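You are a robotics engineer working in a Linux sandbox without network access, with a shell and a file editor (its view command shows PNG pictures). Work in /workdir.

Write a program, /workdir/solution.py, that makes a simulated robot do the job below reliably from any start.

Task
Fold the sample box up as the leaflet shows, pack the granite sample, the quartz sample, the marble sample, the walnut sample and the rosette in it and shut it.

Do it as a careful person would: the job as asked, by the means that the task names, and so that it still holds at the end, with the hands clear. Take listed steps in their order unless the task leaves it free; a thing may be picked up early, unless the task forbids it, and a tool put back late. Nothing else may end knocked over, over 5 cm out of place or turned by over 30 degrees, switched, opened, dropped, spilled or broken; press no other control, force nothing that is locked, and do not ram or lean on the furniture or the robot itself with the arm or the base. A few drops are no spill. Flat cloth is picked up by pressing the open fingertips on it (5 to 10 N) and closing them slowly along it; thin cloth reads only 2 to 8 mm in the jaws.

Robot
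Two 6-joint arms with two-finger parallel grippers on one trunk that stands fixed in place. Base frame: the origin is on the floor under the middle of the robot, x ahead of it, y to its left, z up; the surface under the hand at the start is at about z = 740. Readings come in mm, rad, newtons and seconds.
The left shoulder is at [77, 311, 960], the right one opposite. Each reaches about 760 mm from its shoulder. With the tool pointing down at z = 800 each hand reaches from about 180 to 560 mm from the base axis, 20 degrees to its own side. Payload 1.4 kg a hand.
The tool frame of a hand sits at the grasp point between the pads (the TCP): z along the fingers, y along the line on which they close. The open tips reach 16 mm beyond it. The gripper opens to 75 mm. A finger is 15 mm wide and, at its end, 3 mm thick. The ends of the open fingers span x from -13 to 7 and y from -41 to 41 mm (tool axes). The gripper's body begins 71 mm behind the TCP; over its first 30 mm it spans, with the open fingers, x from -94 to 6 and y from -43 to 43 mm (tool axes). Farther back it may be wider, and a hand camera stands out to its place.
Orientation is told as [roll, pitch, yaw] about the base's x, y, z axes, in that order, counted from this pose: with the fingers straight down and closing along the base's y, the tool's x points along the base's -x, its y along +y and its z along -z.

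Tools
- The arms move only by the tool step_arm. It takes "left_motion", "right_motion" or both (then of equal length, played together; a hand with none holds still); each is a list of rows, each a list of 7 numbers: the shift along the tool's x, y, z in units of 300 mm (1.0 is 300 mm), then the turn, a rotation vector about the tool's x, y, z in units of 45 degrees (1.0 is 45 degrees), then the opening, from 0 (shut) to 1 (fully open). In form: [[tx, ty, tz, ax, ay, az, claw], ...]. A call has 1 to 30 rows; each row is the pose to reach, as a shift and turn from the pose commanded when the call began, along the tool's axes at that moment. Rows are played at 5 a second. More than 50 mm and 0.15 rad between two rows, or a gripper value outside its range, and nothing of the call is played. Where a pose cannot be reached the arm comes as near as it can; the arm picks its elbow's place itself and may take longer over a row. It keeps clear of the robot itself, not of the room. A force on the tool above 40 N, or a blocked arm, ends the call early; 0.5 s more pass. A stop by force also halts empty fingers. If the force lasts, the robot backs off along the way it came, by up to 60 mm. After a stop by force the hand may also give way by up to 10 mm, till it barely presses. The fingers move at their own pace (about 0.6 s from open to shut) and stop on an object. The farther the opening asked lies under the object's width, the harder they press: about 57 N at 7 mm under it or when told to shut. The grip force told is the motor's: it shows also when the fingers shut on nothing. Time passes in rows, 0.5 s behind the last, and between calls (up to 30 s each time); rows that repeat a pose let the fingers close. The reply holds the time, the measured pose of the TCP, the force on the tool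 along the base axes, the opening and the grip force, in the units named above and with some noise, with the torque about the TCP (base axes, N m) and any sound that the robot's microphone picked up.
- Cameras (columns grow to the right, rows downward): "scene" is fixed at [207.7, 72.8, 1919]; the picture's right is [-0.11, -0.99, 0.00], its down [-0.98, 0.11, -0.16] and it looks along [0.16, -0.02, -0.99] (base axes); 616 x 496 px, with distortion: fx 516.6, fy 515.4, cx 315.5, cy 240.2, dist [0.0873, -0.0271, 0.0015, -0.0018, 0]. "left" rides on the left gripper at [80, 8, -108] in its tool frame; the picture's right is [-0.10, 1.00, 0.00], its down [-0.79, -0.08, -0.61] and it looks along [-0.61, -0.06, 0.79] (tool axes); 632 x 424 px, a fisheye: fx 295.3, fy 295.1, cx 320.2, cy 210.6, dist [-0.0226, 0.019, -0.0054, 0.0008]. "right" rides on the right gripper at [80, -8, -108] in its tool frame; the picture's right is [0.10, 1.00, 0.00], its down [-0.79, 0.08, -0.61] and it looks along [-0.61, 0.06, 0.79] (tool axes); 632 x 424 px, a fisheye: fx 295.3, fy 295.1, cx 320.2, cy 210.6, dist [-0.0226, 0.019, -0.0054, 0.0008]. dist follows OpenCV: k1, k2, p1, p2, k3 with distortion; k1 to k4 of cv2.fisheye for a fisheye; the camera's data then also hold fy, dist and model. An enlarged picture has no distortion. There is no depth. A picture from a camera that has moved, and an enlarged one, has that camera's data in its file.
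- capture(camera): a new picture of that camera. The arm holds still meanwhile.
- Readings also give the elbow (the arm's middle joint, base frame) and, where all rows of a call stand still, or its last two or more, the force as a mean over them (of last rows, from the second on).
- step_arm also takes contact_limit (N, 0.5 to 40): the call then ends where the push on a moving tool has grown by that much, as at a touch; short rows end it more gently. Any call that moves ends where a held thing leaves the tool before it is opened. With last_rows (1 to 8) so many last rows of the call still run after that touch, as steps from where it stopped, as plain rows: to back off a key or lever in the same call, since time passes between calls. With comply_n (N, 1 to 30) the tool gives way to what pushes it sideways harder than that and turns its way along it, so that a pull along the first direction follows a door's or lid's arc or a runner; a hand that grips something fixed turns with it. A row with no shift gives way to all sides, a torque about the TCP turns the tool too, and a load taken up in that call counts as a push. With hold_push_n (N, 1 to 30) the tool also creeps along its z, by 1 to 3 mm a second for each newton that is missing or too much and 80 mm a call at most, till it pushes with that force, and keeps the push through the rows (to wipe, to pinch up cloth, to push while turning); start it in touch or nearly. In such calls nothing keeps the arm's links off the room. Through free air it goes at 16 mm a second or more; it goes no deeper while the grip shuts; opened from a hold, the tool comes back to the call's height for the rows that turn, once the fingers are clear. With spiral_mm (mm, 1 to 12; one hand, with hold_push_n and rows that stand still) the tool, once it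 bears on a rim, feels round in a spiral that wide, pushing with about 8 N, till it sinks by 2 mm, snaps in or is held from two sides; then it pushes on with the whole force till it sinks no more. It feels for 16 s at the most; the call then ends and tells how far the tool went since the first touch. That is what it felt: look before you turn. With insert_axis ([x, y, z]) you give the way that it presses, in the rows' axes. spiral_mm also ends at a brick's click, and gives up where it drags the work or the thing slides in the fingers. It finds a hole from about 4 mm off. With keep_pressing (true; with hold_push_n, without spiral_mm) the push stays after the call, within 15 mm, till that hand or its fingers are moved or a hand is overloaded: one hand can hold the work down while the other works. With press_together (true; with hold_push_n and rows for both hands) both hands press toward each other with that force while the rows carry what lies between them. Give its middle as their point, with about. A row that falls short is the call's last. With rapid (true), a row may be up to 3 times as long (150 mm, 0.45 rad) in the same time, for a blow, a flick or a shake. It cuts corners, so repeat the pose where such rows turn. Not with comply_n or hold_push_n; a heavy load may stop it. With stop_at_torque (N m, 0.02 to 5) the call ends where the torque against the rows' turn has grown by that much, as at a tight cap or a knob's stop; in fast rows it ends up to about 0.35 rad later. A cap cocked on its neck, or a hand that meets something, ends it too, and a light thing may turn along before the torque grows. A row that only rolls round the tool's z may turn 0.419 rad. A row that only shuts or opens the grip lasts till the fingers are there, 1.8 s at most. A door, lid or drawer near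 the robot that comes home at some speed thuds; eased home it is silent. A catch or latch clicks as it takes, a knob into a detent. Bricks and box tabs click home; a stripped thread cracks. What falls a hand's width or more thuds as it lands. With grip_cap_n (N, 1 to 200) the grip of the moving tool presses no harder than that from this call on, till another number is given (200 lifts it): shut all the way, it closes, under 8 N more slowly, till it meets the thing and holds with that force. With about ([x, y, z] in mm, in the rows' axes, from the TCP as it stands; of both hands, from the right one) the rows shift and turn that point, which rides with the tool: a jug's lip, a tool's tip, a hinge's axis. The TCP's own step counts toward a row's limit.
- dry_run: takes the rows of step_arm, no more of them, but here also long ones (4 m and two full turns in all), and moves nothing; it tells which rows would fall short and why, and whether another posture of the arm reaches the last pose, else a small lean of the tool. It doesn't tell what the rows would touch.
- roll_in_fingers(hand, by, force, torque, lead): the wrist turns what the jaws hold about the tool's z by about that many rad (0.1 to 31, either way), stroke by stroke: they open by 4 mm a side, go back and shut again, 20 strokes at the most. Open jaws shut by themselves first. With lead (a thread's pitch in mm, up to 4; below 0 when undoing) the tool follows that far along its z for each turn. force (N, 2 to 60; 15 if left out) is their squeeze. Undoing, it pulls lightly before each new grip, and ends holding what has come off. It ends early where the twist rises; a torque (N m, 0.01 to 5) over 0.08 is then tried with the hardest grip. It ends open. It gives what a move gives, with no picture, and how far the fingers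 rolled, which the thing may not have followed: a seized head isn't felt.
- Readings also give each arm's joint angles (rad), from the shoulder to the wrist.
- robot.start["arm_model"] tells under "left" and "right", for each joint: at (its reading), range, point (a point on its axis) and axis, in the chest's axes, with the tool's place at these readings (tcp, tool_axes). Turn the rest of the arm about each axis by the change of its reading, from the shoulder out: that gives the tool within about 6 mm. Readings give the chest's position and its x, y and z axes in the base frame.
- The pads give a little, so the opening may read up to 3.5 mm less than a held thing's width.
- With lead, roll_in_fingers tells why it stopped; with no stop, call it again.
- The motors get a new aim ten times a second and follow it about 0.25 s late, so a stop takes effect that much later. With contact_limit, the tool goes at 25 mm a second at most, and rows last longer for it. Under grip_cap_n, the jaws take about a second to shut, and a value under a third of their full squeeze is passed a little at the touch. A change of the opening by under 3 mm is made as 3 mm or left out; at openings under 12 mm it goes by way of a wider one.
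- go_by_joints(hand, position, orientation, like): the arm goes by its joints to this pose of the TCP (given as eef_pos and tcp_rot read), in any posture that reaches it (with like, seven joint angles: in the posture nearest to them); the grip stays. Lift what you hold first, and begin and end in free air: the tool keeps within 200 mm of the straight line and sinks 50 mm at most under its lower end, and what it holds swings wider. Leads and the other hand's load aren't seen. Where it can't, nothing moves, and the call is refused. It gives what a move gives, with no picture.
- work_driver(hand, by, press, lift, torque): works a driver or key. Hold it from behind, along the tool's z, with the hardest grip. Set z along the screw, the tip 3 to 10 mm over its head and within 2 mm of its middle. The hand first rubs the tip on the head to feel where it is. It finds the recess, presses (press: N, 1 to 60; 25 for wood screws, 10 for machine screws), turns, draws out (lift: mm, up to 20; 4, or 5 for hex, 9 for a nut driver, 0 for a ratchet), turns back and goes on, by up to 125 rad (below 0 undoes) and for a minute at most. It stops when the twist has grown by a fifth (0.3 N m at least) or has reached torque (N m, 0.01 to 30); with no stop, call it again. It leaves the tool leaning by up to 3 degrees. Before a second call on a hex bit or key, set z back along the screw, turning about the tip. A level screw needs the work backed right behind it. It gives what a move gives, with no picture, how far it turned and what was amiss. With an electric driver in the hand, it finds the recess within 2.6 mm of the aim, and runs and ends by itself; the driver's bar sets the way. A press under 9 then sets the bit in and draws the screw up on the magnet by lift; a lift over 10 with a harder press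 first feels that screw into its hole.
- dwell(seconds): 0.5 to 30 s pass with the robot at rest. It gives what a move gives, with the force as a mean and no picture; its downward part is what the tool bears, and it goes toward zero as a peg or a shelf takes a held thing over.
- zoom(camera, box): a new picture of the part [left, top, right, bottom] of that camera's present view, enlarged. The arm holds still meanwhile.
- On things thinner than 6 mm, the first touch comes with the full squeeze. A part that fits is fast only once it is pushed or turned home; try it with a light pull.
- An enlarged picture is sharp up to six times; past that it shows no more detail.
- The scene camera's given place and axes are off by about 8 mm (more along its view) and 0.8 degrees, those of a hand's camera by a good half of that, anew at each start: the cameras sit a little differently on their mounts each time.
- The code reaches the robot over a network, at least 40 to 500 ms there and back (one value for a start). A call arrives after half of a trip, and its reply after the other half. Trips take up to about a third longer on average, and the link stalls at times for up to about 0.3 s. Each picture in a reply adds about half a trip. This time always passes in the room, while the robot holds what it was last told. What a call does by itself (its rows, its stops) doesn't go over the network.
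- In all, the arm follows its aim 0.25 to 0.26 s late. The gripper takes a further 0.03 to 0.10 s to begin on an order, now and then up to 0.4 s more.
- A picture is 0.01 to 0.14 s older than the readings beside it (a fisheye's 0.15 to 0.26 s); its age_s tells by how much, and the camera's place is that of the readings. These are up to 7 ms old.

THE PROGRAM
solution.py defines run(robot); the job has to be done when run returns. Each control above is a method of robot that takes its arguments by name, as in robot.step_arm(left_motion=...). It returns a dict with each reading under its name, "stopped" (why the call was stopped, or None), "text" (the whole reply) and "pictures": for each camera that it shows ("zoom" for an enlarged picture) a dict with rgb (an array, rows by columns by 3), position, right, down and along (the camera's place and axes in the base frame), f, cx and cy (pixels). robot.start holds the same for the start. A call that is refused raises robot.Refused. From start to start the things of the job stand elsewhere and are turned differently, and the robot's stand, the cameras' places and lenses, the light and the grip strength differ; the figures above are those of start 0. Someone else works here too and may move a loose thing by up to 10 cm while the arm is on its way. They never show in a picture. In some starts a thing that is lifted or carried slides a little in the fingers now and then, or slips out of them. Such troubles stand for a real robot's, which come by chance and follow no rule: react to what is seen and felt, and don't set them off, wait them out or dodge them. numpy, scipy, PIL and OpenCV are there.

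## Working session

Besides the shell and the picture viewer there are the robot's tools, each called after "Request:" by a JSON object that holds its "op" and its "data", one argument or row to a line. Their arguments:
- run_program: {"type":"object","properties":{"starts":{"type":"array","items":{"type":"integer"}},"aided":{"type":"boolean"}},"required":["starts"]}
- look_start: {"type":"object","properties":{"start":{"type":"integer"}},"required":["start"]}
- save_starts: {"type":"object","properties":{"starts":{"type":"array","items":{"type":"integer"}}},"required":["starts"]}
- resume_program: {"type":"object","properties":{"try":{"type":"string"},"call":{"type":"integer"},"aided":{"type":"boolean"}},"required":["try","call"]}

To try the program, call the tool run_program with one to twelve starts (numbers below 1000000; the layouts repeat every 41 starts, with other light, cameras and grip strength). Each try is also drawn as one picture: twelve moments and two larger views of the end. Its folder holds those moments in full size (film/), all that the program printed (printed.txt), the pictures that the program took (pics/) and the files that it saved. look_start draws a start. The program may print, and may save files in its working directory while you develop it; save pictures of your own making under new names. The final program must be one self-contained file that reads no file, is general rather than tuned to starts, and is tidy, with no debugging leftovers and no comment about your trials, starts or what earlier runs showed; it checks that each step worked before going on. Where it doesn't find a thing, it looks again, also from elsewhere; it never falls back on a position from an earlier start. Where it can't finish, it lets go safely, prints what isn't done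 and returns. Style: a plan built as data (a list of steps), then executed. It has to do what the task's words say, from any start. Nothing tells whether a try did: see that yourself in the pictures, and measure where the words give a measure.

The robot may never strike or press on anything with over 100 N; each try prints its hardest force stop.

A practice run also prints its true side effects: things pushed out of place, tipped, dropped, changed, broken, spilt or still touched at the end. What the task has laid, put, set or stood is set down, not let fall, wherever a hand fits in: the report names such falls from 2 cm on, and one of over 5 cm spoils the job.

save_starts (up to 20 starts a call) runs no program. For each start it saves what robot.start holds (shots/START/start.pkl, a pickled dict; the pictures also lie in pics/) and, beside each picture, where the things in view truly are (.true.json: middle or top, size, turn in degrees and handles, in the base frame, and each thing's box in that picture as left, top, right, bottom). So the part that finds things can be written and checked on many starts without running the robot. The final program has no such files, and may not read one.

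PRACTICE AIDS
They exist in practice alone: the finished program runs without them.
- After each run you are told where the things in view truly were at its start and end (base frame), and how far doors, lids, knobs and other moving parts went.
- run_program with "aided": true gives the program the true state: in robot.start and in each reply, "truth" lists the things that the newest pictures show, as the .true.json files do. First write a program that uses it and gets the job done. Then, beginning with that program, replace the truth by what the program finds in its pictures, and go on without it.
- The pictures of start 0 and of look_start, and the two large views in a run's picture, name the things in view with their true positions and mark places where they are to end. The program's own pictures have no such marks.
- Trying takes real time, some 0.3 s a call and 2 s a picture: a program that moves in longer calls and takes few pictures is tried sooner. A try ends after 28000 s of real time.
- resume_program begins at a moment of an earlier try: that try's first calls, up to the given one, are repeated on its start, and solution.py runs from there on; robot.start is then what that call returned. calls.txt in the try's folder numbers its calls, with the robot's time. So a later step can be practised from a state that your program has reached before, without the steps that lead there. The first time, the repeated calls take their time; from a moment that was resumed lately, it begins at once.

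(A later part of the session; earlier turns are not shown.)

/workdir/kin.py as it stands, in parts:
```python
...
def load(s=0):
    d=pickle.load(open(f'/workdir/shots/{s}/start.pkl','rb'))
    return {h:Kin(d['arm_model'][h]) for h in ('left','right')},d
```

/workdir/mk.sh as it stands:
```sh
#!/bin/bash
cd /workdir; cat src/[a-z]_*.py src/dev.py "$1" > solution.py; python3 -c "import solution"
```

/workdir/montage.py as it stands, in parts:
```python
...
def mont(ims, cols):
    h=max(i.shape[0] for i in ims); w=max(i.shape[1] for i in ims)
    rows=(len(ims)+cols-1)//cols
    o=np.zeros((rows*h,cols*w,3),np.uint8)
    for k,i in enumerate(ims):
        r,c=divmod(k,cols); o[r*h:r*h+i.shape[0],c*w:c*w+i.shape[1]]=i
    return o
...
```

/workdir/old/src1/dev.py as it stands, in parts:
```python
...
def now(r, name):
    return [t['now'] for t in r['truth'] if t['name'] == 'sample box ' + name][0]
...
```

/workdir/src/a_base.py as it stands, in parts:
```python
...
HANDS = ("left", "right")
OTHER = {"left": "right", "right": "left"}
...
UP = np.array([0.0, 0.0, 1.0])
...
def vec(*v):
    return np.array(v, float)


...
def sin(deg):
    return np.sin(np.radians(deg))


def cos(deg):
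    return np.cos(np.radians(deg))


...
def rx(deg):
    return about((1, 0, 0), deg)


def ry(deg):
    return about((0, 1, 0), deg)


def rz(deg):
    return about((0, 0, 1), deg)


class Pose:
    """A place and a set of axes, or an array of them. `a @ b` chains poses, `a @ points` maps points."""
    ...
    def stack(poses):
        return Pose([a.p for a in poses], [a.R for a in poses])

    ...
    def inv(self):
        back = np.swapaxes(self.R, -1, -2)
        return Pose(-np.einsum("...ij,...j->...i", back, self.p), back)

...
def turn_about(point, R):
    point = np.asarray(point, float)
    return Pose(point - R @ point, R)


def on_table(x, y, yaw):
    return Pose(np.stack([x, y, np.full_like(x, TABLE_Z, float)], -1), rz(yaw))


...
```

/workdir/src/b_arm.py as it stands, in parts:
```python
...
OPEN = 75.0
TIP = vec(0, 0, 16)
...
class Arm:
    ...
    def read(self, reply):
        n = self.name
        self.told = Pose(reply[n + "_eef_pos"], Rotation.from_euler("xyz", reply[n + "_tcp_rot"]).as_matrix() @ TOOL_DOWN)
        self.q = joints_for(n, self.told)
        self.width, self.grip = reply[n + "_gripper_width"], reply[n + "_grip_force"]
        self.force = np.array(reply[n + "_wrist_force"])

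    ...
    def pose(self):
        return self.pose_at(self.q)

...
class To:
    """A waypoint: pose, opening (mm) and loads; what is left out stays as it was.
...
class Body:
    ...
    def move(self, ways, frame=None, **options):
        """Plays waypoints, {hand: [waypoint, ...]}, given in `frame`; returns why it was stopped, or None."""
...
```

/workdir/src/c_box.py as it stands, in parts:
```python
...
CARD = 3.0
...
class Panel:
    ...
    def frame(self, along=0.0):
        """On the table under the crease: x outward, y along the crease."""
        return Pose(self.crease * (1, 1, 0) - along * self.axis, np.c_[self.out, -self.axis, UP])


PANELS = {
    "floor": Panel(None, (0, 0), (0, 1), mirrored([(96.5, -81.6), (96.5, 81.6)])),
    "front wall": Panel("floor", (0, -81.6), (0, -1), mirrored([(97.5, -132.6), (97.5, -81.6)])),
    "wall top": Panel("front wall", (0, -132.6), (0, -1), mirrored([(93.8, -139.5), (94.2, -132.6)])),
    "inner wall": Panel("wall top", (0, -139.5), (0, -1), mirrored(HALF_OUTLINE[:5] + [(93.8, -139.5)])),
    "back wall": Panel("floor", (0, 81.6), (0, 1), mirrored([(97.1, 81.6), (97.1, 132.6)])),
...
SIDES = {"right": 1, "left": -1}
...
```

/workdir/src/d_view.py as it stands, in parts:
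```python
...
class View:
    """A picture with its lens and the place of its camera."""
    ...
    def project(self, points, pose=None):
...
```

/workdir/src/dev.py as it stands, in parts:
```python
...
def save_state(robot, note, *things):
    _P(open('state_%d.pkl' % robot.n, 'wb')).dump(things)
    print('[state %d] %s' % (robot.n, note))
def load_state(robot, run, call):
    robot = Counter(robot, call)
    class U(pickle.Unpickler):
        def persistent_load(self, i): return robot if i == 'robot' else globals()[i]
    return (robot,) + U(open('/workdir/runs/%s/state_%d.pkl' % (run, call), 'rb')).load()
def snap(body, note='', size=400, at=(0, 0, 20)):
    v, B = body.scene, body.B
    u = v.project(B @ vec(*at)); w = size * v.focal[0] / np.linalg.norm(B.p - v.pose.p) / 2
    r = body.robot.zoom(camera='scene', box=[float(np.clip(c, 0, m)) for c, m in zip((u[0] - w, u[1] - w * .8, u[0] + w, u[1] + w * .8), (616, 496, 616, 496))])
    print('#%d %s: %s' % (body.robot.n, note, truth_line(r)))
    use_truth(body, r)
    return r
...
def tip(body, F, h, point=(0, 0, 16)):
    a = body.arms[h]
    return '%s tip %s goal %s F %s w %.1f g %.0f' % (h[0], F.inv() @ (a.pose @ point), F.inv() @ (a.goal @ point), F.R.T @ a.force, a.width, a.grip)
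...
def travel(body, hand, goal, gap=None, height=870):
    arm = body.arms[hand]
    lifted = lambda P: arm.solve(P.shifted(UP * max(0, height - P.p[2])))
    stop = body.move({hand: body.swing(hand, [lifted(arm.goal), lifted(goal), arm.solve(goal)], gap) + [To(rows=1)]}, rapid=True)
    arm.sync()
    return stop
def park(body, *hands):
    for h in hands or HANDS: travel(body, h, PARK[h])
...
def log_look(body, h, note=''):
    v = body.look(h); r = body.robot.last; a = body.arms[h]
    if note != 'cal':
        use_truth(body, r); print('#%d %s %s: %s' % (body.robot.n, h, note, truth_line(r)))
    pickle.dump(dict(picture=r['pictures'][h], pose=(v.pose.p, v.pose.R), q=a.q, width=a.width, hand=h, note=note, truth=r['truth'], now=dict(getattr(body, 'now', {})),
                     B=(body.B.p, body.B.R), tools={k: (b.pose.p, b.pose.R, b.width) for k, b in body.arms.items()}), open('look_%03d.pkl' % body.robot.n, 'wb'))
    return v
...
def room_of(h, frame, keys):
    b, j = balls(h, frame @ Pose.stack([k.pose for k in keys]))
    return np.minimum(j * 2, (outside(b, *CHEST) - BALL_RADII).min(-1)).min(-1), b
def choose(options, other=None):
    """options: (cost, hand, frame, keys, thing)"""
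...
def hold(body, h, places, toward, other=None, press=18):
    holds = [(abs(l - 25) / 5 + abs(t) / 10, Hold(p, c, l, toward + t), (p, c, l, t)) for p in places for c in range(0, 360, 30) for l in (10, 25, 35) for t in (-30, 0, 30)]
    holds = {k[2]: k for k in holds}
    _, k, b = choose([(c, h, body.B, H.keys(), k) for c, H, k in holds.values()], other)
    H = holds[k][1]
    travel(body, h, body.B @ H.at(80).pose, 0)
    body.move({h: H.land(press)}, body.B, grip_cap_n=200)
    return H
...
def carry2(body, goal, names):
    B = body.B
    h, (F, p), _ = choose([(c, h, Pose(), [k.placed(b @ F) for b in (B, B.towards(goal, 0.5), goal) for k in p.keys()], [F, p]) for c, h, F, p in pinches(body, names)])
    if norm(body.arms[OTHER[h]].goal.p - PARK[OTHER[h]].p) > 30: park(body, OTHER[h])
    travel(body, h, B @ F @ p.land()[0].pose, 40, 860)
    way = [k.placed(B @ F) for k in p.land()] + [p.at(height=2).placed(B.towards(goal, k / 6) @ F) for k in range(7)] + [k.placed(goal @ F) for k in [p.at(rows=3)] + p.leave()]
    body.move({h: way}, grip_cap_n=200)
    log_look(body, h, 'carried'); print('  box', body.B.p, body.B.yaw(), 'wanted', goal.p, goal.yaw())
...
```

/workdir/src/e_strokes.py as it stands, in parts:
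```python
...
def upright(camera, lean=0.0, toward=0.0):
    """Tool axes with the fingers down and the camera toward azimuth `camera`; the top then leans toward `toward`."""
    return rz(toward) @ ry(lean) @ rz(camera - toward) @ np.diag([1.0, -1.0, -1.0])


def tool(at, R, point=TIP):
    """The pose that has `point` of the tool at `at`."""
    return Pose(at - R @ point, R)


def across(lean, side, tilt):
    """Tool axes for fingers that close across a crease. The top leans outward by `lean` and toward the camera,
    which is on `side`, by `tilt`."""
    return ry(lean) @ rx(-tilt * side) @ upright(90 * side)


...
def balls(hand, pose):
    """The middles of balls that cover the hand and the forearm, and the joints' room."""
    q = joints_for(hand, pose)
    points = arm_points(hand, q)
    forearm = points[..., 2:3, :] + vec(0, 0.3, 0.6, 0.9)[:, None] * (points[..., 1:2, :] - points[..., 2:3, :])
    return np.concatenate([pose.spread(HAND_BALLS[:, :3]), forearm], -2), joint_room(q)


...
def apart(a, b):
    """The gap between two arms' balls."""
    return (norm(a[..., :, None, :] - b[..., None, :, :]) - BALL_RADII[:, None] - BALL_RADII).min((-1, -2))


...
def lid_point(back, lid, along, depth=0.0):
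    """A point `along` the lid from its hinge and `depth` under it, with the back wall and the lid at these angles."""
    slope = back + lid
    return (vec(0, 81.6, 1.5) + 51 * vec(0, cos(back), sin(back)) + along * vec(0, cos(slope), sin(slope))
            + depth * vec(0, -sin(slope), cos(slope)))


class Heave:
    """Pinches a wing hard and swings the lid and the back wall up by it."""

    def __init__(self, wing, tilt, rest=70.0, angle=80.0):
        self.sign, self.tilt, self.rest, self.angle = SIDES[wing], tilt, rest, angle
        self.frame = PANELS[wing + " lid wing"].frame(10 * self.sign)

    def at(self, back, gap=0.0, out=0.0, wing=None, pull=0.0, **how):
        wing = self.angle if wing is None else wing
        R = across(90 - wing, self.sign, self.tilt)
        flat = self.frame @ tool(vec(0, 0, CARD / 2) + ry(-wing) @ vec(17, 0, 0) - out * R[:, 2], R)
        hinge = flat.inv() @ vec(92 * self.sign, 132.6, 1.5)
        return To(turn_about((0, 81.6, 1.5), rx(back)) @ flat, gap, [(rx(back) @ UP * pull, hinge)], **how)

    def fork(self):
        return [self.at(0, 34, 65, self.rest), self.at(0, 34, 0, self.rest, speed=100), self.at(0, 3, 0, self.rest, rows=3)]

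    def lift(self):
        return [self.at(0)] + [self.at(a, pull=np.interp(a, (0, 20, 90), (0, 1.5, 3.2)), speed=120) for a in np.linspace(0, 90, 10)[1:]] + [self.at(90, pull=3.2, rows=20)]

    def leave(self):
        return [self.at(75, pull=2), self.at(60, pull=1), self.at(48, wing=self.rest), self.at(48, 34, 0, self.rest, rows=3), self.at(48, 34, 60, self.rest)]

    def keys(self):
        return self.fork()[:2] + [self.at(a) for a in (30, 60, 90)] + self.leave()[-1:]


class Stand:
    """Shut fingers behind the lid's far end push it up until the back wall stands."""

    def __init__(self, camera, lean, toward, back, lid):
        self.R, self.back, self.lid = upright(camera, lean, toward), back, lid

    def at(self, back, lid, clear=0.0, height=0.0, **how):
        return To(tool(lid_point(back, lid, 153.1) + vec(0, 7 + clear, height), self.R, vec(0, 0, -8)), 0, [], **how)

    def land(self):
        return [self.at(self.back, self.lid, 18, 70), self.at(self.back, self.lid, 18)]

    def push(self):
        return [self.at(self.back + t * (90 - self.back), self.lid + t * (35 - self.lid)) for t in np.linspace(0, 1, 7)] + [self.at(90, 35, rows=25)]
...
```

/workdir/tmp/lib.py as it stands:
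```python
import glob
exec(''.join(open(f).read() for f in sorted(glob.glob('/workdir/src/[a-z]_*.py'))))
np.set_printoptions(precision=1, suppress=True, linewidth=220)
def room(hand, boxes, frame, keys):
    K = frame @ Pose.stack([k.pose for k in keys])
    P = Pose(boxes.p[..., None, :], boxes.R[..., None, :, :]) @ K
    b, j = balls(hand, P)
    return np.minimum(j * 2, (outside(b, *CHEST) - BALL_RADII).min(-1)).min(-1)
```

```bash
cd /workdir && python3 - <<'E'
s=open('src/e_strokes.py').read()
a=s.index('class Heave'); 
s=s[:a]+'''class Heave:
    """Pinches a wing hard and swings the lid and the back wall up by it."""

    def __init__(self, wing, camera, tilt, top, rest=70.0, back=0.0, lid=0.0):
        self.sign, self.camera, self.tilt, self.top = SIDES[wing], camera, tilt, top
        self.rest, self.back, self.lid = rest, back, lid
        self.frame = PANELS[wing + " lid wing"].frame(self.sign * np.interp(tilt, (20, 60), (-25, 5)))

    def at(self, back, gap=0.0, out=0.0, wing=80.0, pull=0.0, **how):
        R = across(90 - wing, self.sign * self.camera, self.tilt * self.camera)
        flat = self.frame @ tool(vec(0, 0, CARD / 2) + ry(-wing) @ vec(17, 0, 0) - out * R[:, 2], R)
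        held = turn_about((0, 132.6, 1.5), rx(self.lid)) @ flat
        hinge = flat.inv() @ vec(92 * self.sign, 132.6, 1.5)
        return To(turn_about((0, 81.6, 1.5), rx(back)) @ held, gap, [(rx(back) @ UP * pull, hinge)], **how)

    def fork(self):
        return [self.at(self.back, 34, 65, self.rest), self.at(self.back, 34, 0, self.rest, speed=100), self.at(self.back, 3, 0, self.rest, rows=3)]

    def lift(self):
        way = [self.at(a, pull=np.interp(a - self.back, (0, 20, 70), (0, 1.5, 3)), speed=120) for a in np.linspace(self.back, self.top, 8)]
        return way + [self.at(self.top, pull=3, rows=20)]

    def leave(self):
        rest = 0.69 * (self.top - 19)
        return [self.at(rest + 15, pull=1), self.at(rest, wing=self.rest), self.at(rest, 34, 0, self.rest, rows=3), self.at(rest, 34, 60, self.rest)]

    def keys(self):
        return self.fork()[:2] + [self.at(a) for a in (self.top - 30, self.top)] + self.leave()[-1:]


class Tuck:
    """Shut fingertips press a wing inward and lead the lid down by it."""

    WAY = [(60, 85), (72, 68), (82, 58), (88, 52), (90, 45), (90, 38), (90, 30)]

    def __init__(self, wing, camera, lean, turn, back=47.0, lid=0.0, rest=70.0, along=45.0, depth=24.0):
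        self.sign, self.back, self.opening, self.rest = SIDES[wing], back, 180 - back - lid, rest
        self.along, self.depth = along, depth
        toward = 90 - self.sign * (90 - turn)
        self.R = upright(toward + camera, lean, toward)

    def at(self, back, opening, wing, clear=0.0, height=0.0, push=0.0, pull=0.0, **how):
        place = lid_point(back, 180 - back - opening, self.along, self.depth * sin(wing)) + height * UP
        place[0] = self.sign * (92.4 + self.depth * cos(wing) + 4 + clear)
        return To(tool(place, self.R), 0, [(vec(-self.sign * push, -pull, 0), TIP)], **how)

    def land(self, push):
        start = self.back, self.opening
        return [self.at(*start, self.rest, 40, 70), self.at(*start, self.rest, 20), self.at(*start, self.rest, 2, speed=80), self.at(*start, 110, push=push, speed=60)]

    def lower(self, push):
        return [self.at(b, a, 110, push=push, pull=np.interp(b, (self.back, 90), (0, 1.3)), speed=60) for b, a in self.WAY if a < self.opening]

    def leave(self):
        return [self.at(*self.WAY[-1], 90, 5, 5, pull=1), self.at(*self.WAY[-1], 90, 25, 20), self.at(*self.WAY[-1], 90, 50, 80)]

    def keys(self):
        return self.land(0)[:2] + self.lower(0)[-1:] + self.leave()[-1:]
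'''
open('src/e_strokes.py','w').write(s)
E
cat > tmp/r1.py <<'E'
exec(open('tmp/lib.py').read())
X,Y=np.meshgrid((300.,350,400,450,500),(-200.,-150,-100,-50,0,50),indexing='ij')
def show(name,opts,hands=HANDS,yaws=(120,150,180,210,240,270)):
    for yaw in yaws:
        B=on_table(X,Y,yaw+0*X)
        r=np.max([room(h,B,Pose(),f.keys()) for h in hands for f in opts],0)
        print(name,yaw,' |'.join(''.join('%3d'%min(max(v,-9),99) for v in row) for row in r))
W=('right','left')
show('single',[Heave(w,1,t,88) for w in W for t in (30,45)])
show('st1',[Heave(w,c,t,62) for w in W for c,t in ((1,15),(1,30),(1,45),(-1,0),(-1,20))])
show('st2',[Heave(w,c,t,90,back=28,lid=-4) for w in W for c,t in ((1,30),(1,45),(1,60),(-1,20))])
for yaw in (90,120,150,180,210,240,270):
    B=on_table(X,Y,yaw+0*X); rr=[]
    for hs in (HANDS,HANDS[::-1]):
        rr.append(np.min([np.max([room(h,B,Pose(),Tuck(w,c,l,t).keys()) for c in (180,90,-90,135,-135) for l in (30,45) for t in (-30,0,30)],0) for h,w in zip(hs,W)],0))
    r=np.max(rr,0)
    print('tuck',yaw,' |'.join(''.join('%3d'%min(max(v,-9),99) for v in row) for row in r))
print(Heave('right',1,30,88).keys()[1].pose@TIP, Heave('left',1,60,88).keys()[1].pose@TIP)
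E
python3 tmp/r1.py
```

```text
single 120  -9 -9 -9 -9 -9 -9 | -9 -9 -9 -9 -9 -9 | -9 -9 -9 -9 -9 -9 | -9 -9 -9 -9 -9 -9 | -9 -9 -9 -9 -9 -9
single 150  -7 -9 -9 -9 -9 -9 | -9 -9 -9 -9 -9 -9 | -9 -9 -9 -9 -9 -9 | -9 -9 -9 -9 -9 -9 | -9 -9 -9 -9 -9 -9
single 180  -9 -9 -9 -9 -9 -9 | -9 -9 -9 -9 -9 -9 | -9 -9 -9 -9 -9 -9 | -9 -9 -5 -9 -9 -9 | -9 -9 -9 -9 -9 -9
single 210  -9 -9 -9 -9 -9 -9 | -9 -9 -9 -9 -9 -9 | -9 -9 -9 -9 -9 -9 | -9 -9 -9 -9 -9 -9 | -9 -9 -9 -9 -9 -9
single 240  -9 -9 -9 -9 -9 -9 | -9 -9 -9 -9 -9 -9 | -9 -9 -9 -9 -9 -9 | -9 -9 -9 -9 -9 -9 | -9 -9 -9 -9 -9 -9
single 270  -9 -9 -9 -9 -9 -9 | -9 -9 -9 -9 -9 -9 | -9 -9 -9 -9 -9 -9 | -9 -9 -9 -9 -9 -9 | -9 -9 -9 -9 -9 -9
st1 120  -9 -9 -9 -9 -9 -9 | -5 -9 -9 -9 -9 -9 |  4 -3 -9 -9 -9 -9 | 13 13 -9 -9 -9 -9 | -9 -9 -9 -9 -9 -9
st1 150  26 20 21 29  3  2 | 13 21 23 17  9 -2 |  7 13  8  0 -9 -9 | -7 -9 -9 -9 -9 -9 |  0 -9 -9  6  6  6
st1 180   6  4  8  6  7 -9 | -1 -9 -9 -9 -9 -9 | 35  5  5  7  7 13 | 43 17 42 30 30 38 | 48 26 38 35 23 30
st1 210  -9 -9 -9 -9 -9 -9 | 32 32 32 32 32 20 | 42 58 73 73 53 37 | 61 64 62 75 67 51 | 79 67 59 60 72 62
st1 240   4 18 20 20 20 20 | 24 28 37 51 67 65 | 46 49 57 69 81 72 | -9 12 38 49 50 44 | -9 -9 -9 -9 -9 -9
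st1 270  30 29 34 43 50 43 | -9 -9 -9 -9 -9 -9 | -9 -9 -9 -9 -9 -9 | -9 -9 -9 -9 -9 -9 | -9 -9 -9 -9 -9 -9
st2 120  -9 -9 -9 -9 -9 -9 | -9 -9 -9 -9 -9 -9 | -9 -9 -9 -9 -9 -9 | -9 -9 -9 -9 -9 -9 | -9 -9 -9 -9 -9 -9
st2 150  16  9  1 -9 -9 -9 |  2 -5 -9 -9 -9 -9 | -9 -9 -9 -9 -9 -9 | -5 -9 -6 -6 -6 -6 |  9 -3 -9 43 43 43
st2 180  -9 -4  0 -9 -9 -9 | -9 -9 -9 -9 -9 -9 | -9 21  3  6 10 35 |  0 18 10  1  4 26 |  8 14 14  0 -8 -9
st2 210  -9 -9 -9 -9 -9 -9 |  5  5 -9 -9 -9 -4 | 48 44 25 -1  4 17 | 54 46 43 26  3 17 | 58 49 45 43 27 12
st2 240  -9 -9 -9 -9 -9 -9 |  3 13 22 22 22 22 | 24 31 43 60 61 54 | 12 36 46 52 55 55 | -9 -9 -9 -9 -9 -9
st2 270   2  2 22 22 22 22 | -3 12 18 17 -7 17 | -9 -9 -9 -9 -9 -9 | -9 -9 -9 -9 -9 -9 | -9 -9 -9 -9 -9 -9
tuck 90  -2 -2 -2 -2 -2 -2 | 15 30 33 33 41 33 | 36 35 35 37 44 37 | 54 67 60 64 69 64 | 66 84 80 66 67 66
tuck 120  -9 -9 -9 -9 -9 -9 | -9 -9 -9 -9 -9 -9 | 12 12 12 12 12 12 | 14 29 32 32 32 32 |  0  1 19 32 39 30
tuck 150  -9 -9 -9 -9 -9 -9 | -9 -9 -9 -9 -9 -9 | -9 -9 -9 -9 -9 -9 | -9 -9 -9 -9 -9 -9 | -9 -9 -9 -9 -9 -9
tuck 180  -9 -9 -9 -9 -9 -9 | -9 -9 -9 -9 -9 -9 | -9 -9 -9 -9 -9 -9 | -9 -9 -9 -9 -9 -9 | -9 -9 -9 -9 -9 -9
tuck 210  -9 -9 -9 -9 -9 -9 | -9 -9 -9 -9 -9 -9 | -9 -9 -9 -9 -9 -9 | -9 -9 -9 -9 -9 -9 | -9 -9 -9 -9 -9 -9
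tuck 240  25 26 26 26 24 24 | -9 -9 14 33 40 39 | -9 -9 -9 -9  5 -1 | -9 -9 -9 -9 -9 -9 | -9 -9 -9 -9 -9 -9
tuck 270  49 60 56 54 70 54 | 72 77 80 77 77 77 | 64 84 90 96 99 96 | 44 67 79 79 85 79 | 10  4 24 35 48 35
[ 98.2 207.5  17.5] [-98.2 230.   17.5]
```

```bash
cd /workdir && python3 - <<'E'
from montage import *
ims=[np.array(Image.open(f'shots/{i}/pics/000_scene.png').convert('RGB')) if __import__('os').path.exists(f'shots/{i}/pics/000_scene.png') else None for i in (39,3,8,26,14,21)]
import os;print(os.listdir('shots/39'),os.listdir('shots/39/pics'))
Image.fromarray(mont(ims,3)).save('tmp/a.png')
E
cat montage.py; cat blank.py | head -80; ls old old/* tmp
```

```text
['start.pkl', 'pics'] ['000_scene.png', '000_left.json', '000_left.png', '000_scene.json', '000_scene.true.json', '000_right.true.json', '000_right.png', '000_left.true.json', '000_right.json']
import pickle, numpy as np, cv2, sys
from PIL import Image
def mont(ims, cols):
    h=max(i.shape[0] for i in ims); w=max(i.shape[1] for i in ims)
    rows=(len(ims)+cols-1)//cols
    o=np.zeros((rows*h,cols*w,3),np.uint8)
    for k,i in enumerate(ims):
        r,c=divmod(k,cols); o[r*h:r*h+i.shape[0],c*w:c*w+i.shape[1]]=i
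    return o
if __name__=='__main__':
    for g in range(0,41,9):
        ims=[]
        for s in range(g,min(g+9,41)):
            d=pickle.load(open(f'shots/{s}/start.pkl','rb'))
            im=d['pictures']['scene']['rgb'].copy()
            cv2.putText(im,str(s),(5,25),0,0.9,(255,0,0),2)
            ims.append(im)
        Image.fromarray(mont(ims,3)).save(f'tmp/m{g}.png')
import numpy as np
HALF=[(36.5,-188.6),(37.7,-191.5),(68.9,-191.5),(70.7,-188.6),(90.7,-188.6),(94.2,-133.8),(97.6,-133.6),(97.4,-79.3),(100.2,-79.3),(100.2,-138),(135.8,-138),(145.8,-118),(146,-79.2),(147.8,-79.2),
(147.8,79.2),(146,79.2),(145.8,118),(135.8,138),(100.2,138),(100.2,79.2),(97.2,79.2),(97,134),(93,134),(92.9,140),(100.8,141.7),(110.7,148.4),(119,157.9),(127.9,171.5),(135.3,187.5),(135.3,263.7),(93.2,279.7),(93,287),(87.7,287),(75.7,330)]
OUT=np.array(HALF+[(-x,y) for x,y in HALF[::-1]])
SLOTS=[np.array([(s*34.7,-77.4),(s*34.7,-72.5),(s*71.9,-72.5),(s*71.9,-77.4)])[::s] for s in (1,-1)]
old:
src1

old/src1:
a_base.py
b_arm.py
c_view.py
dev.py

tmp:
a.png
lib.py
m0.png
m18.png
m27.png
m36.png
m9.png
o.py
r1.py
t1.py
t2.py
```

View /workdir/tmp/a.png

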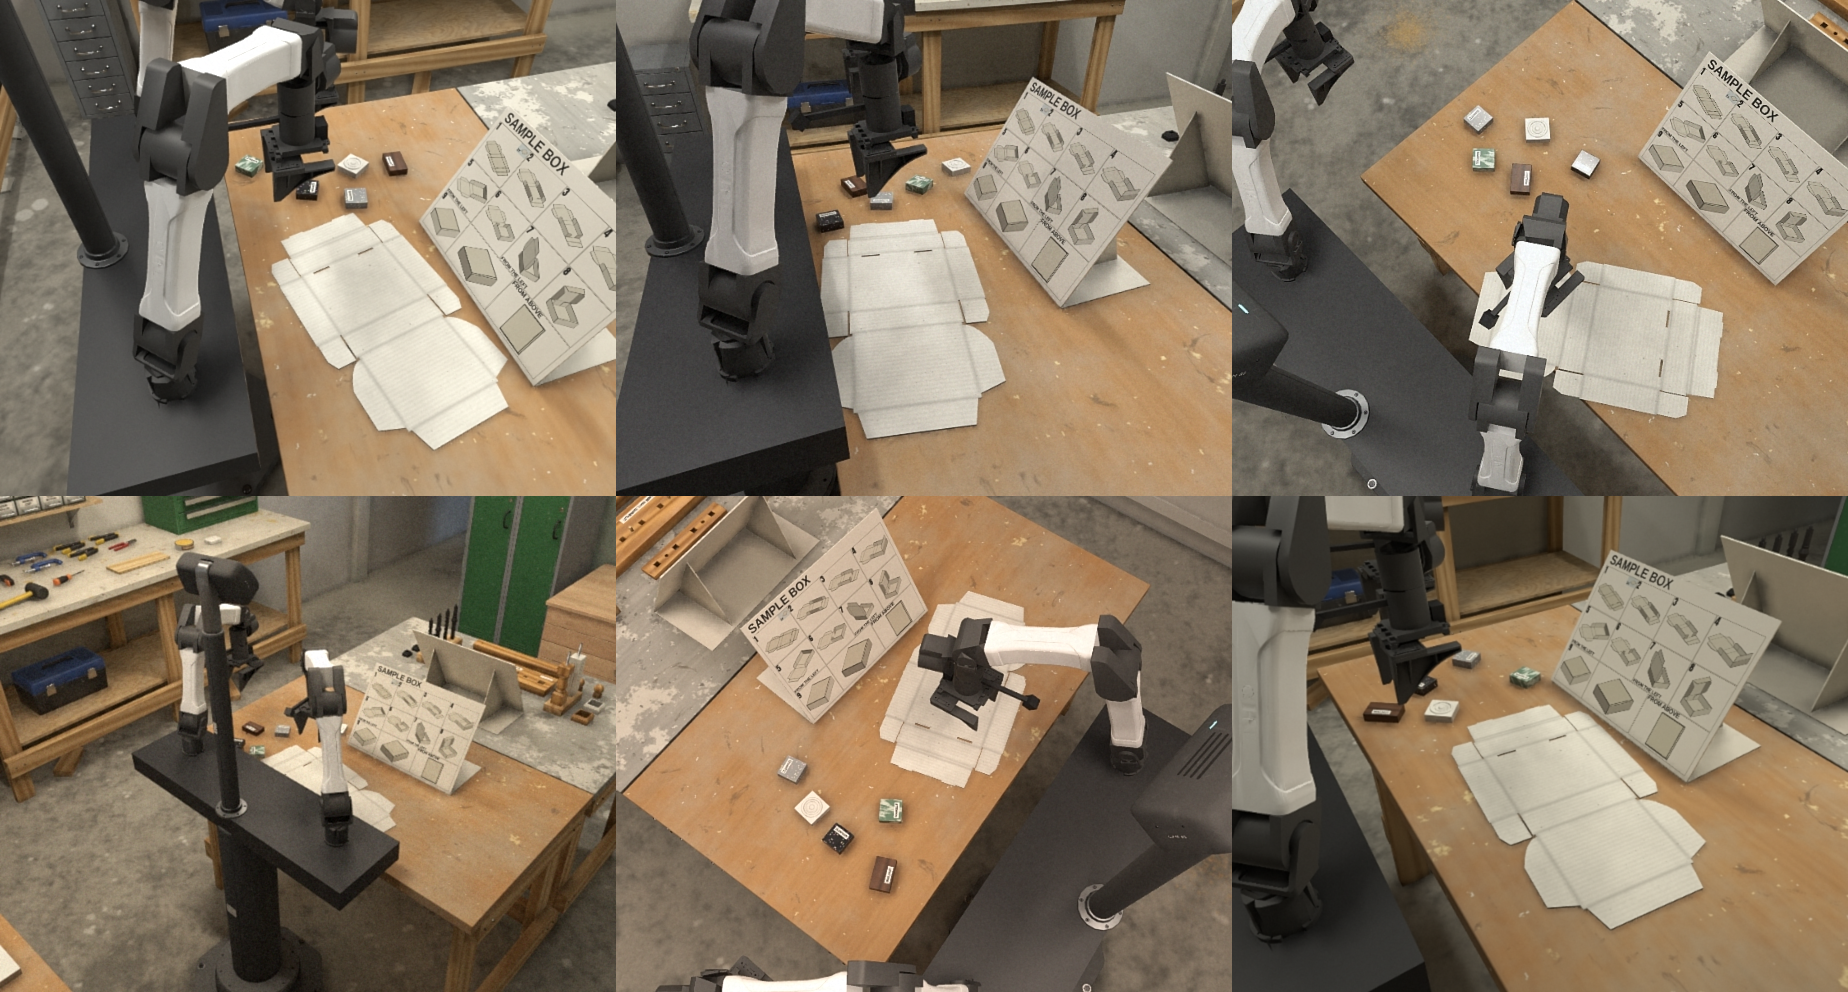

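```bash
cd /workdir && cat > tmp/l1.py <<'E'
exec(open('tmp/lib.py').read())
import pickle
C={39:[(420,217),(532,384),(500,103),None],3:[(964-616,190),(1061-616,305),(1033-616,77),(1172-616,158)],8:[(1640-1232,157),(1776-1232,284),(1711-1232,52),None],26:[(349,723-496),(448,794-496),(377,657-496),(486,714-496)],14:[(812-616,721-496),(926-616,610-496),(741-616,628-496),(881-616,509-496)],21:[(1549-1232,680-496),(1693-1232,779-496),(1614-1232,551-496),(1780-1232,625-496)]}
for s,c in C.items():
    v=View(pickle.load(open(f'shots/{s}/start.pkl','rb'))['pictures']['scene'])
    def pts(x):
        P=Pose((x[0],x[1],741),rz(x[2])); up=vec(cos(x[4]),0,sin(x[4]))*x[5]
        return P@np.array([(0,x[3]/2,0),(0,-x[3]/2,0),up+(0,x[3]/2,0),up-(0,x[3]/2,0)])
    ok=[i for i in range(4) if c[i]]
    r=least_squares(lambda x:(v.project(pts(x))[ok]-[c[i] for i in ok]).ravel(),(600,-100,0,380,50,300))
    print(s,r.x,r.fun)
E
python3 tmp/l1.py; python3 - <<'E'
import json
for s in range(41):
    T={}
    for c in ('scene','left','right'):
        d=json.load(open(f'/workdir/shots/{s}/pics/000_{c}.true.json')); d=d if isinstance(d,list) else d.get('things',d)
        T.update({t['name']:t for t in d})
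    b=T.get('sample box')
    print(s,b and [int(x) for x in b['centre'][:2]],b and int(b['yaw'])%360,' '.join('%s(%d,%d)'%(n[0],*t['centre'][:2]) for n,t in T.items() if 'box' not in n and 'goal' not in n))
E
```

```text
39 [ 638.7 -177.6    3.8  418.6   65.1  289. ] [ 0. -0.  0.  0.  0. -0.]
3 [554.5  -8.2   3.6 427.   59.4 299. ] [ 0.2  0.7 -0.3 -0.7 -0.3 -0.8  0.3  0.7]
8 [ 783.8 -202.9   -3.3  416.3   59.5  301.2] [0. 0. 0. 0. 0. 0.]
26 [ 586.8 -100.6   -9.1  487.    62.9  270.5] [-0.5  1.4  0.4 -1.3  0.5 -1.6 -0.3  1.4]
14 [ 713.5 -209.8   -5.1  420.9   62.5  299. ] [-1.2  0.3  0.9  0.1  1.1 -0.1 -0.9 -0.3]
21 [679.3 -53.3   3.7 419.7  59.2 294.8] [ 2.8 -0.8 -2.7  0.2 -2.9  2.5  2.6 -1.5]
0 [399, -193] 193 g(539,104) q(652,25) m(311,48) w(427,92) r(589,204)
1 [479, -241] 166 g(481,31) q(320,148) m(589,171) w(569,89) r(418,136)
2 [510, -197] 176 g(393,96) q(525,65) m(514,279) w(402,227) r(464,150)
3 [317, -68] 171 g(216,153) q(343,202) m(447,250) w(296,288) r(565,312)
4 [408, -228] 213 g(256,56) q(356,45) m(527,26) w(458,123) r(636,149)
5 [390, -84] 201 g(388,289) q(313,206) m(395,395) w(420,172) r(540,123)
6 [432, -182] 155 g(696,92) q(636,-21) m(330,72) w(394,158) r(513,120)
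7 [407, -121] 157 g(675,168) q(394,331) m(491,172) w(356,180) r(589,259)
8 [458, -267] 34 g(680,74) q(584,332) m(521,247) w(548,152) r(664,215)
9 [357, -31] 205 g(262,183) q(399,219) m(347,367) w(439,335) r(549,338)
10 [458, -196] 189 g(448,100) q(544,121) m(716,65) w(404,193) r(623,212)
11 [461, -12] 206 g(390,219) q(424,382) m(672,187) w(504,261) r(628,321)
12 [370, -249] 164 g(266,6) q(569,26) m(482,54) w(337,224) r(469,168)
13 [484, -233] 170 g(312,162) q(566,75) m(448,254) w(415,69) r(669,82)
14 [462, -242] 195 g(484,175) q(669,110) m(427,59) w(355,182) r(574,154)
15 [429, -228] 191 g(458,93) q(350,123) m(255,24) w(245,-66) r(364,26)
16 [364, -126] 155 g(389,233) q(323,143) m(588,98) w(539,207) r(559,359)
17 [512, -198] 165 g(662,128) q(392,66) m(531,42) w(472,189) r(561,147)
18 [499, -53] 179 g(313,83) q(679,190) m(462,176) w(347,201) r(499,283)
19 [347, -330] 153 g(423,189) q(366,-33) m(363,86) w(243,105) r(211,-1)
20 [286, -107] 172 g(475,129) q(295,166) m(356,245) w(204,168) r(237,291)
21 [507, -126] 174 g(416,259) q(549,312) m(624,165) w(313,197) r(413,140)
22 [447, -230] 170 g(326,-39) q(385,37) m(582,33) w(504,60) r(423,146)
23 [466, -281] 180 g(635,12) q(478,-5) m(382,30) w(277,94) r(475,207)
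24 [391, -143] 163 g(554,65) q(483,294) m(459,147) w(589,206) r(260,77)
25 [511, -135] 159 g(610,139) q(341,273) m(404,142) w(508,195) r(626,302)
26 [293, 23] 171 g(268,344) q(435,282) m(286,257) w(375,373) r(577,145)
27 [441, -173] 188 g(355,115) q(456,159) m(493,317) w(619,23) r(671,133)
28 [414, -168] 191 g(258,75) q(482,96) m(575,130) w(356,185) r(478,190)
29 [287, -222] 155 g(250,13) q(523,91) m(426,39) w(503,197) r(286,99)
30 [451, -232] 186 g(531,184) q(592,104) m(353,85) w(309,189) r(469,77)
31 [432, -218] 176 g(319,12) q(605,35) m(492,132) w(489,36) r(328,203)
32 [471, -106] 185 g(292,125) q(527,145) m(615,224) w(423,176) r(412,330)
33 [523, 12] 146 g(451,273) q(438,355) m(726,218) w(565,286) r(603,382)
34 [402, -234] 202 g(349,103) q(461,175) m(459,69) w(365,202) r(581,183)
35 [461, -154] 206 g(454,117) q(684,137) m(566,125) w(584,305) r(482,259)
36 [445, -253] 174 g(451,88) q(506,185) m(586,80) w(282,198) r(568,-20)
37 [414, -230] 151 g(429,104) q(412,208) m(349,44) w(309,172) r(562,110)
38 [499, -128] 170 g(527,274) q(629,127) m(526,96) w(409,179) r(388,62)
39 [420, -113] 195 g(377,186) q(477,130) m(259,308) w(607,226) r(506,245)
40 [369, -94] 189 g(456,154) q(267,123) m(453,281) w(373,166) r(285,276)
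```

```bash
cd /workdir && cat >> src/dev.py <<'E'
def heave(body, top):
    B = body.B; back, lid = body.now.get('back wall', 0), body.now.get('lid', 0)
    opts = [(abs(t - 30) / 10, h, B, Heave(w, c, t, top, body.now[w + ' lid wing'], back, lid).keys(), (w, c, t)) for h in HANDS for w in SIDES for c, t in ((1, 15), (1, 30), (1, 45), (-1, 0), (-1, 20)) + ((1, 60),) * (back > 15)]
    h, (w, c, t), b = choose(opts)
    H = hold(body, OTHER[h], [(x, y) for x in (-50, 0, 50) for y in (-35, 0)], -90, b)
    f = Heave(w, c, t, top, body.now[w + ' lid wing'], back, lid)
    travel(body, h, B @ f.fork()[0].pose, 34, 900)
    log_look(body, h, 'hover')
    body.move({h: f.fork() + f.lift()}, B, grip_cap_n=200)
    print(tip(body, B, h)); snap(body, 'lifted', 500); log_look(body, OTHER[h])
    body.move({h: f.leave()}, B)
    log_look(body, h, 'heaved')
    body.move({OTHER[h]: H.leave()}, B)
    park(body); snap(body, 'rest', 500)
E
cat > exp/e28.py <<'E'
def run(robot):
    robot, body = load_state(robot, '051_start39', 341)
    body.now.update({'back wall': 0, 'lid': 0})
    carry2(body, on_table(365., -100., 212), ('right side', 'left side'))
    park(body)
    heave(body, 62)
    save_state(robot, 'heaved', body)
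    carry2(body, on_table(395., -90., 235), ('right side', 'left side'))
    park(body)
    heave(body, 90)
    save_state(robot, 'stands', body)
E
./mk.sh exp/e28.py
```

```text
(no output)
```

Request:
{"op": "resume_program", "data": {
  "try": "051_start39",
  "call": 341,
  "aided": true
}}

```text
start 39: the program ran to its end; ended at 862 s after 38 calls; force stops 0; side effects: none; picture: runs/052_start39/film.png
truly, at the start (base frame, mm): sample box middle [420.0, -113.0, 741.0], turned -165.0 degrees; granite sample middle [377.0, 186.0, 750.0], turned 70.0 degrees; sample box inside top [420.0, -114.0, 743.0], turned -165.0 degrees; quartz sample middle [477.0, 130.0, 750.0], turned -102.0 degrees; marble sample middle [259.0, 308.0, 750.0], turned 135.0 degrees; walnut sample middle [607.0, 226.0, 749.0], turned -94.0 degrees; rosette middle [506.0, 245.0, 750.0], turned -142.0 degrees; sample box right front ear middle [275.0, -39.0, 741.0], turned to -0.0 degrees (shut 90.0, open 0.0); sample box inner wall middle [378.0, 47.0, 741.0], turned to -0.0 degrees (shut 90.0, open 0.0); sample box right side middle [301.0, -143.0, 741.0], turned to 0.0 degrees (shut 90.0, open 0.0); sample box front wall middle [393.0, -9.0, 741.0], turned to -0.0 degrees (shut 90.0, open 0.0); sample box wall top middle [386.0, 19.0, 741.0], turned to -0.0 degrees (shut 90.0, open 0.0); sample box left front ear middle [511.0, 22.0, 741.0], turned to -0.0 degrees (shut 90.0, open 0.0); sample box right back ear middle [328.0, -246.0, 741.0], turned to 0.0 degrees (shut 90.0, open 0.0); sample box back wall middle [447.0, -216.0, 741.0], turned to -0.0 degrees (shut 90.0, open 0.0); sample box left side middle [538.0, -82.0, 741.0], turned to 0.0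 degrees (shut 90.0, open 0.0)
truly, at the end (base frame, mm): sample box middle [392.0, -95.0, 742.0], turned -130.0 degrees; granite sample middle [377.0, 186.0, 750.0], turned 70.0 degrees; sample box inside top [394.0, -96.0, 743.0], turned -130.0 degrees; quartz sample middle [477.0, 130.0, 750.0], turned -102.0 degrees; marble sample middle [259.0, 308.0, 750.0], turned 135.0 degrees; walnut sample middle [607.0, 226.0, 749.0], turned -94.0 degrees; rosette middle [506.0, 245.0, 750.0], turned -142.0 degrees; sample box right lid wing middle [466.0, -289.0, 807.0], turned to 66.3 degrees (shut 90.0, open 0.0); sample box right side middle [329.0, -169.0, 767.0], turned to 89.1 degrees (shut 90.0, open 0.0); sample box right back ear middle [415.0, -208.0, 767.0], turned to 63.3 degrees (shut 90.0, open 0.0); sample box lid flap middle [576.0, -251.0, 861.0], turned to 70.2 degrees (shut 90.0, open 0.0); sample box lid middle [538.0, -218.0, 791.0], turned to 40.5 degrees (shut 90.0, open 0.0)
truly, parts that move: sample box right front ear turns from 90 (shut) to 0 (open) degrees: -0 at the start, -0 to 89.6 on the way, 89.6 at the end; sample box inner wall turns from 90 (shut) to 0 (open) degrees: -0 at the start, -0 to 102.3 on the way, 89.5 at the end; sample box right side turns from 90 (shut) to 0 (open) degrees: 0 at the start, 0 to 90.7 on the way, 89.1 at the end; sample box front wall turns from 90 (shut) to 0 (open) degrees: -0 at the start, -0 to 90.5 on the way, 89.4 at the end; sample box wall top turns from 90 (shut) to 0 (open) degrees: -0 at the start, -0 to 94 on the way, 89.7 at the end; sample box left front ear turns from 90 (shut) to 0 (open) degrees: -0 at the start, -0 to -0 on the way, -0 at the end; sample box right back ear turns from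 90 (shut) to 0 (open) degrees: 0 at the start, 0 to 109.4 on the way, 63.3 at the end; sample box back wall turns from 90 (shut) to 0 (open) degrees: -0 at the start, -0.5 to -0 on the way, -0 at the end
chose right  room 25
#344 right carried: box [364, -105, 742] y-149 t0 RS=90 RFE=90 RBE=63 WT=92 IW=87 FW=90 LBE=64 LS=91
  box [ 361.  -100.2  740. ] -148.4722793119088 wanted [ 365. -100.  740.] -148.0
chose right ('right', -1, 20) room 45
chose left ((-50, -35), 0, 25, 0) room 27
#350 right hover: box [367, -103, 758] y-149 t10 LS=89 RW=66 IW=87 FW=89 WT=92 LBE=64 RS=90
r tip [ 93.3 110.6 113.7] goal [ 95.4 122.4 113.9] F [-1.1 -1.1  0.4] w 0.0 g 42
#353 lifted: box [370, -103, 755] y-149 t8 LS=89 IW=88 FW=89 WT=92 RBE=63 RS=90 LBE=64 RW=66
#354 left : box [370, -102, 755] y-149 t8 LS=89 IW=88 FW=89 WT=92 RBE=63 RS=90 LBE=64 RW=66
#356 right heaved: box [370, -102, 755] y-149 t8 LS=89 IW=88 FW=89 WT=92 RW=66 LBE=64 RBE=63 RS=90
   sync left [0.8 4.9 3.7] [-0.  -0.3 -0.5]
   sync right [-4.2  0.9 -2.6] [-0.8  0.6 -0.3]
#360 rest: box [373, -100, 741] y-150 t0 RW=66 RBE=63 FLAP=70 RS=90
[state 360] heaved
chose right  room 42
   sync right [-1.8 -7.   3.3] [-0.  -0.3  0.1]
#363 right carried: box [400, -97, 742] y-127 t0 RS=91 RBE=63 WT=92 IW=88 FW=89 LBE=64 LS=89 RW=66
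  box [397.3 -92.4 740. ] -126.77196395206299 wanted [395. -90. 740.] -125.00000000000004
   sync right [ 0.3 -1.5 -5.8] [ 0.5 -0.1 -0.1]
chose right ('right', -1, 20) room 8
chose left ((-50, -35), 300, 25, 0) room 30
   sync left [  5.  -10.4   1. ] [0.6 0.4 0.3]
   sync right [-4.1  1.8  6.3] [-0.5  0.2  0.2]
#369 right hover: box [400, -97, 741] y-127 t0 LS=89 IW=88 RW=66 FW=89 WT=92 LBE=64 FLAP=70
r tip [126.3  60.  101.8] goal [ 95.4  64.9 119.9] F [ 3.2  2.3 -2.7] w 2.2 g 54
#372 lifted: box [370, -93, 757] y-142 t9 RW=67 LS=89 RBE=64 IW=90 FW=89 WT=90 LID=84 RS=89 LBE=64
#373 left : box [370, -93, 757] y-142 t9 RW=67 LS=89 RBE=64 IW=90 FW=89 WT=90 LID=84 RS=89 LBE=64
#375 right heaved: box [392, -94, 741] y-130 t0 LS=89 IW=90 FW=89 WT=90 RW=66 LBE=64 RBE=63 RS=89
   sync left [-1.5  4.2 -4.6] [-0.2 -0.3 -0.3]
   sync right [ 3.4  0.9 -4. ] [-0.   0.2 -0.2]
#379 rest: box [392, -95, 742] y-130 t0 RW=66 RS=89 RBE=63 FLAP=70 LID=40
[state 379] stands
```

```bash
cd /workdir
python3 - <<'E'
s=open('src/e_strokes.py').read()
a=s.index('class Heave'); b=s.index('class Tuck')
s=s[:a]+'''class Heave:
    """Pinches a wing hard and swings the lid and the back wall up by it."""

    def __init__(self, wing, camera, tilt, rest=70.0, back=0.0, lid=0.0):
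        self.sign, self.camera, self.tilt = SIDES[wing], camera, tilt
        self.rest, self.start = rest, (back, lid)
        self.frame = PANELS[wing + " lid wing"].frame(self.sign * np.interp(tilt, (20, 60), (-25, 5)))

    def at(self, back, lid, gap=0.0, out=0.0, wing=80.0, pull=0.0, **how):
        R = across(90 - wing, self.sign * self.camera, self.tilt * self.camera)
        flat = self.frame @ tool(vec(0, 0, CARD / 2) + ry(-wing) @ vec(17, 0, 0) - out * R[:, 2], R)
        held = turn_about((0, 132.6, 1.5), rx(lid)) @ flat
        hinge = flat.inv() @ vec(92 * self.sign, 132.6, 1.5)
        return To(turn_about((0, 81.6, 1.5), rx(back)) @ held, gap, [(rx(back) @ UP * pull, hinge)], **how)

    def fork(self):
        return [self.at(*self.start, 34, 65, self.rest), self.at(*self.start, 34, 0, self.rest, speed=100), self.at(*self.start, 3, 0, self.rest, rows=3), self.at(*self.start)]

    def swing(self, start, end):
        return [self.at(b, l, pull=np.interp(b, (0, 20, 90), (0, 2, 3)), speed=100) for b, l in np.linspace(start, end, 6)[1:]]

    def leave(self, back, lid):
        return [self.at(back + 15, lid / 2, pull=1), self.at(back, lid, wing=self.rest), self.at(back, lid, 34, 0, self.rest, rows=3), self.at(back, lid, 34, 60, self.rest)]

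    def keys(self):
        return self.fork()[:2] + [self.at(45, 0), self.at(90, 0)] + self.leave(47, 15)[-1:]


class Dam:
    """The open fingers push both back ears in and press on the floor behind them."""

    def __init__(self, lean=8.0):
        self.lean = lean

    def at(self, y, height, press=0.0, lean=None, **how):
        return To(tool(vec(0, y, CARD + height), upright(-90, self.lean if lean is None else lean, -90)), OPEN, [(-press * UP, TIP)], **how)

    def land(self):
        return [self.at(124, 90), self.at(124, 7)]

    def push(self):
        return [self.at(73, 4, speed=60), self.at(73, -1, speed=50), self.at(73, -1, 18, speed=100)]

    def keys(self):
        return self.land() + self.push()[:1]


'''+s[b:]
open('src/e_strokes.py','w').write(s)
E
cat > exp/e29.py <<'E'
def run(robot):
    robot, body = load_state(robot, '052_start39', 379)
    B = body.B; d = Dam()
    print(room_of('left', B, d.keys())[0])
    travel(body, 'left', B @ d.land()[0].pose, 75, 900)
    log_look(body, 'left', 'hover'); B = body.B
    body.move({'left': d.land()}, B, grip_cap_n=200); print(tip(body, B, 'left'))
    log_look(body, 'left', 'down')
    body.move({'left': d.push()}, B); print(tip(body, B, 'left'))
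    log_look(body, 'left', 'pushed')
    save_state(robot, 'dammed', body)
    other = balls('left', Pose.stack([body.arms['left'].goal]))[0]
    for w in SIDES:
        for c, t in ((1, 30), (1, 45), (1, 60), (1, 70), (-1, 20)):
            r, b = room_of('right', B, Heave(w, c, t, 66, 0, 40).keys()); print(w, c, t, r, apart(b[:, None], other).ravel())
E
./mk.sh exp/e29.py
```

```text
(no output)
```

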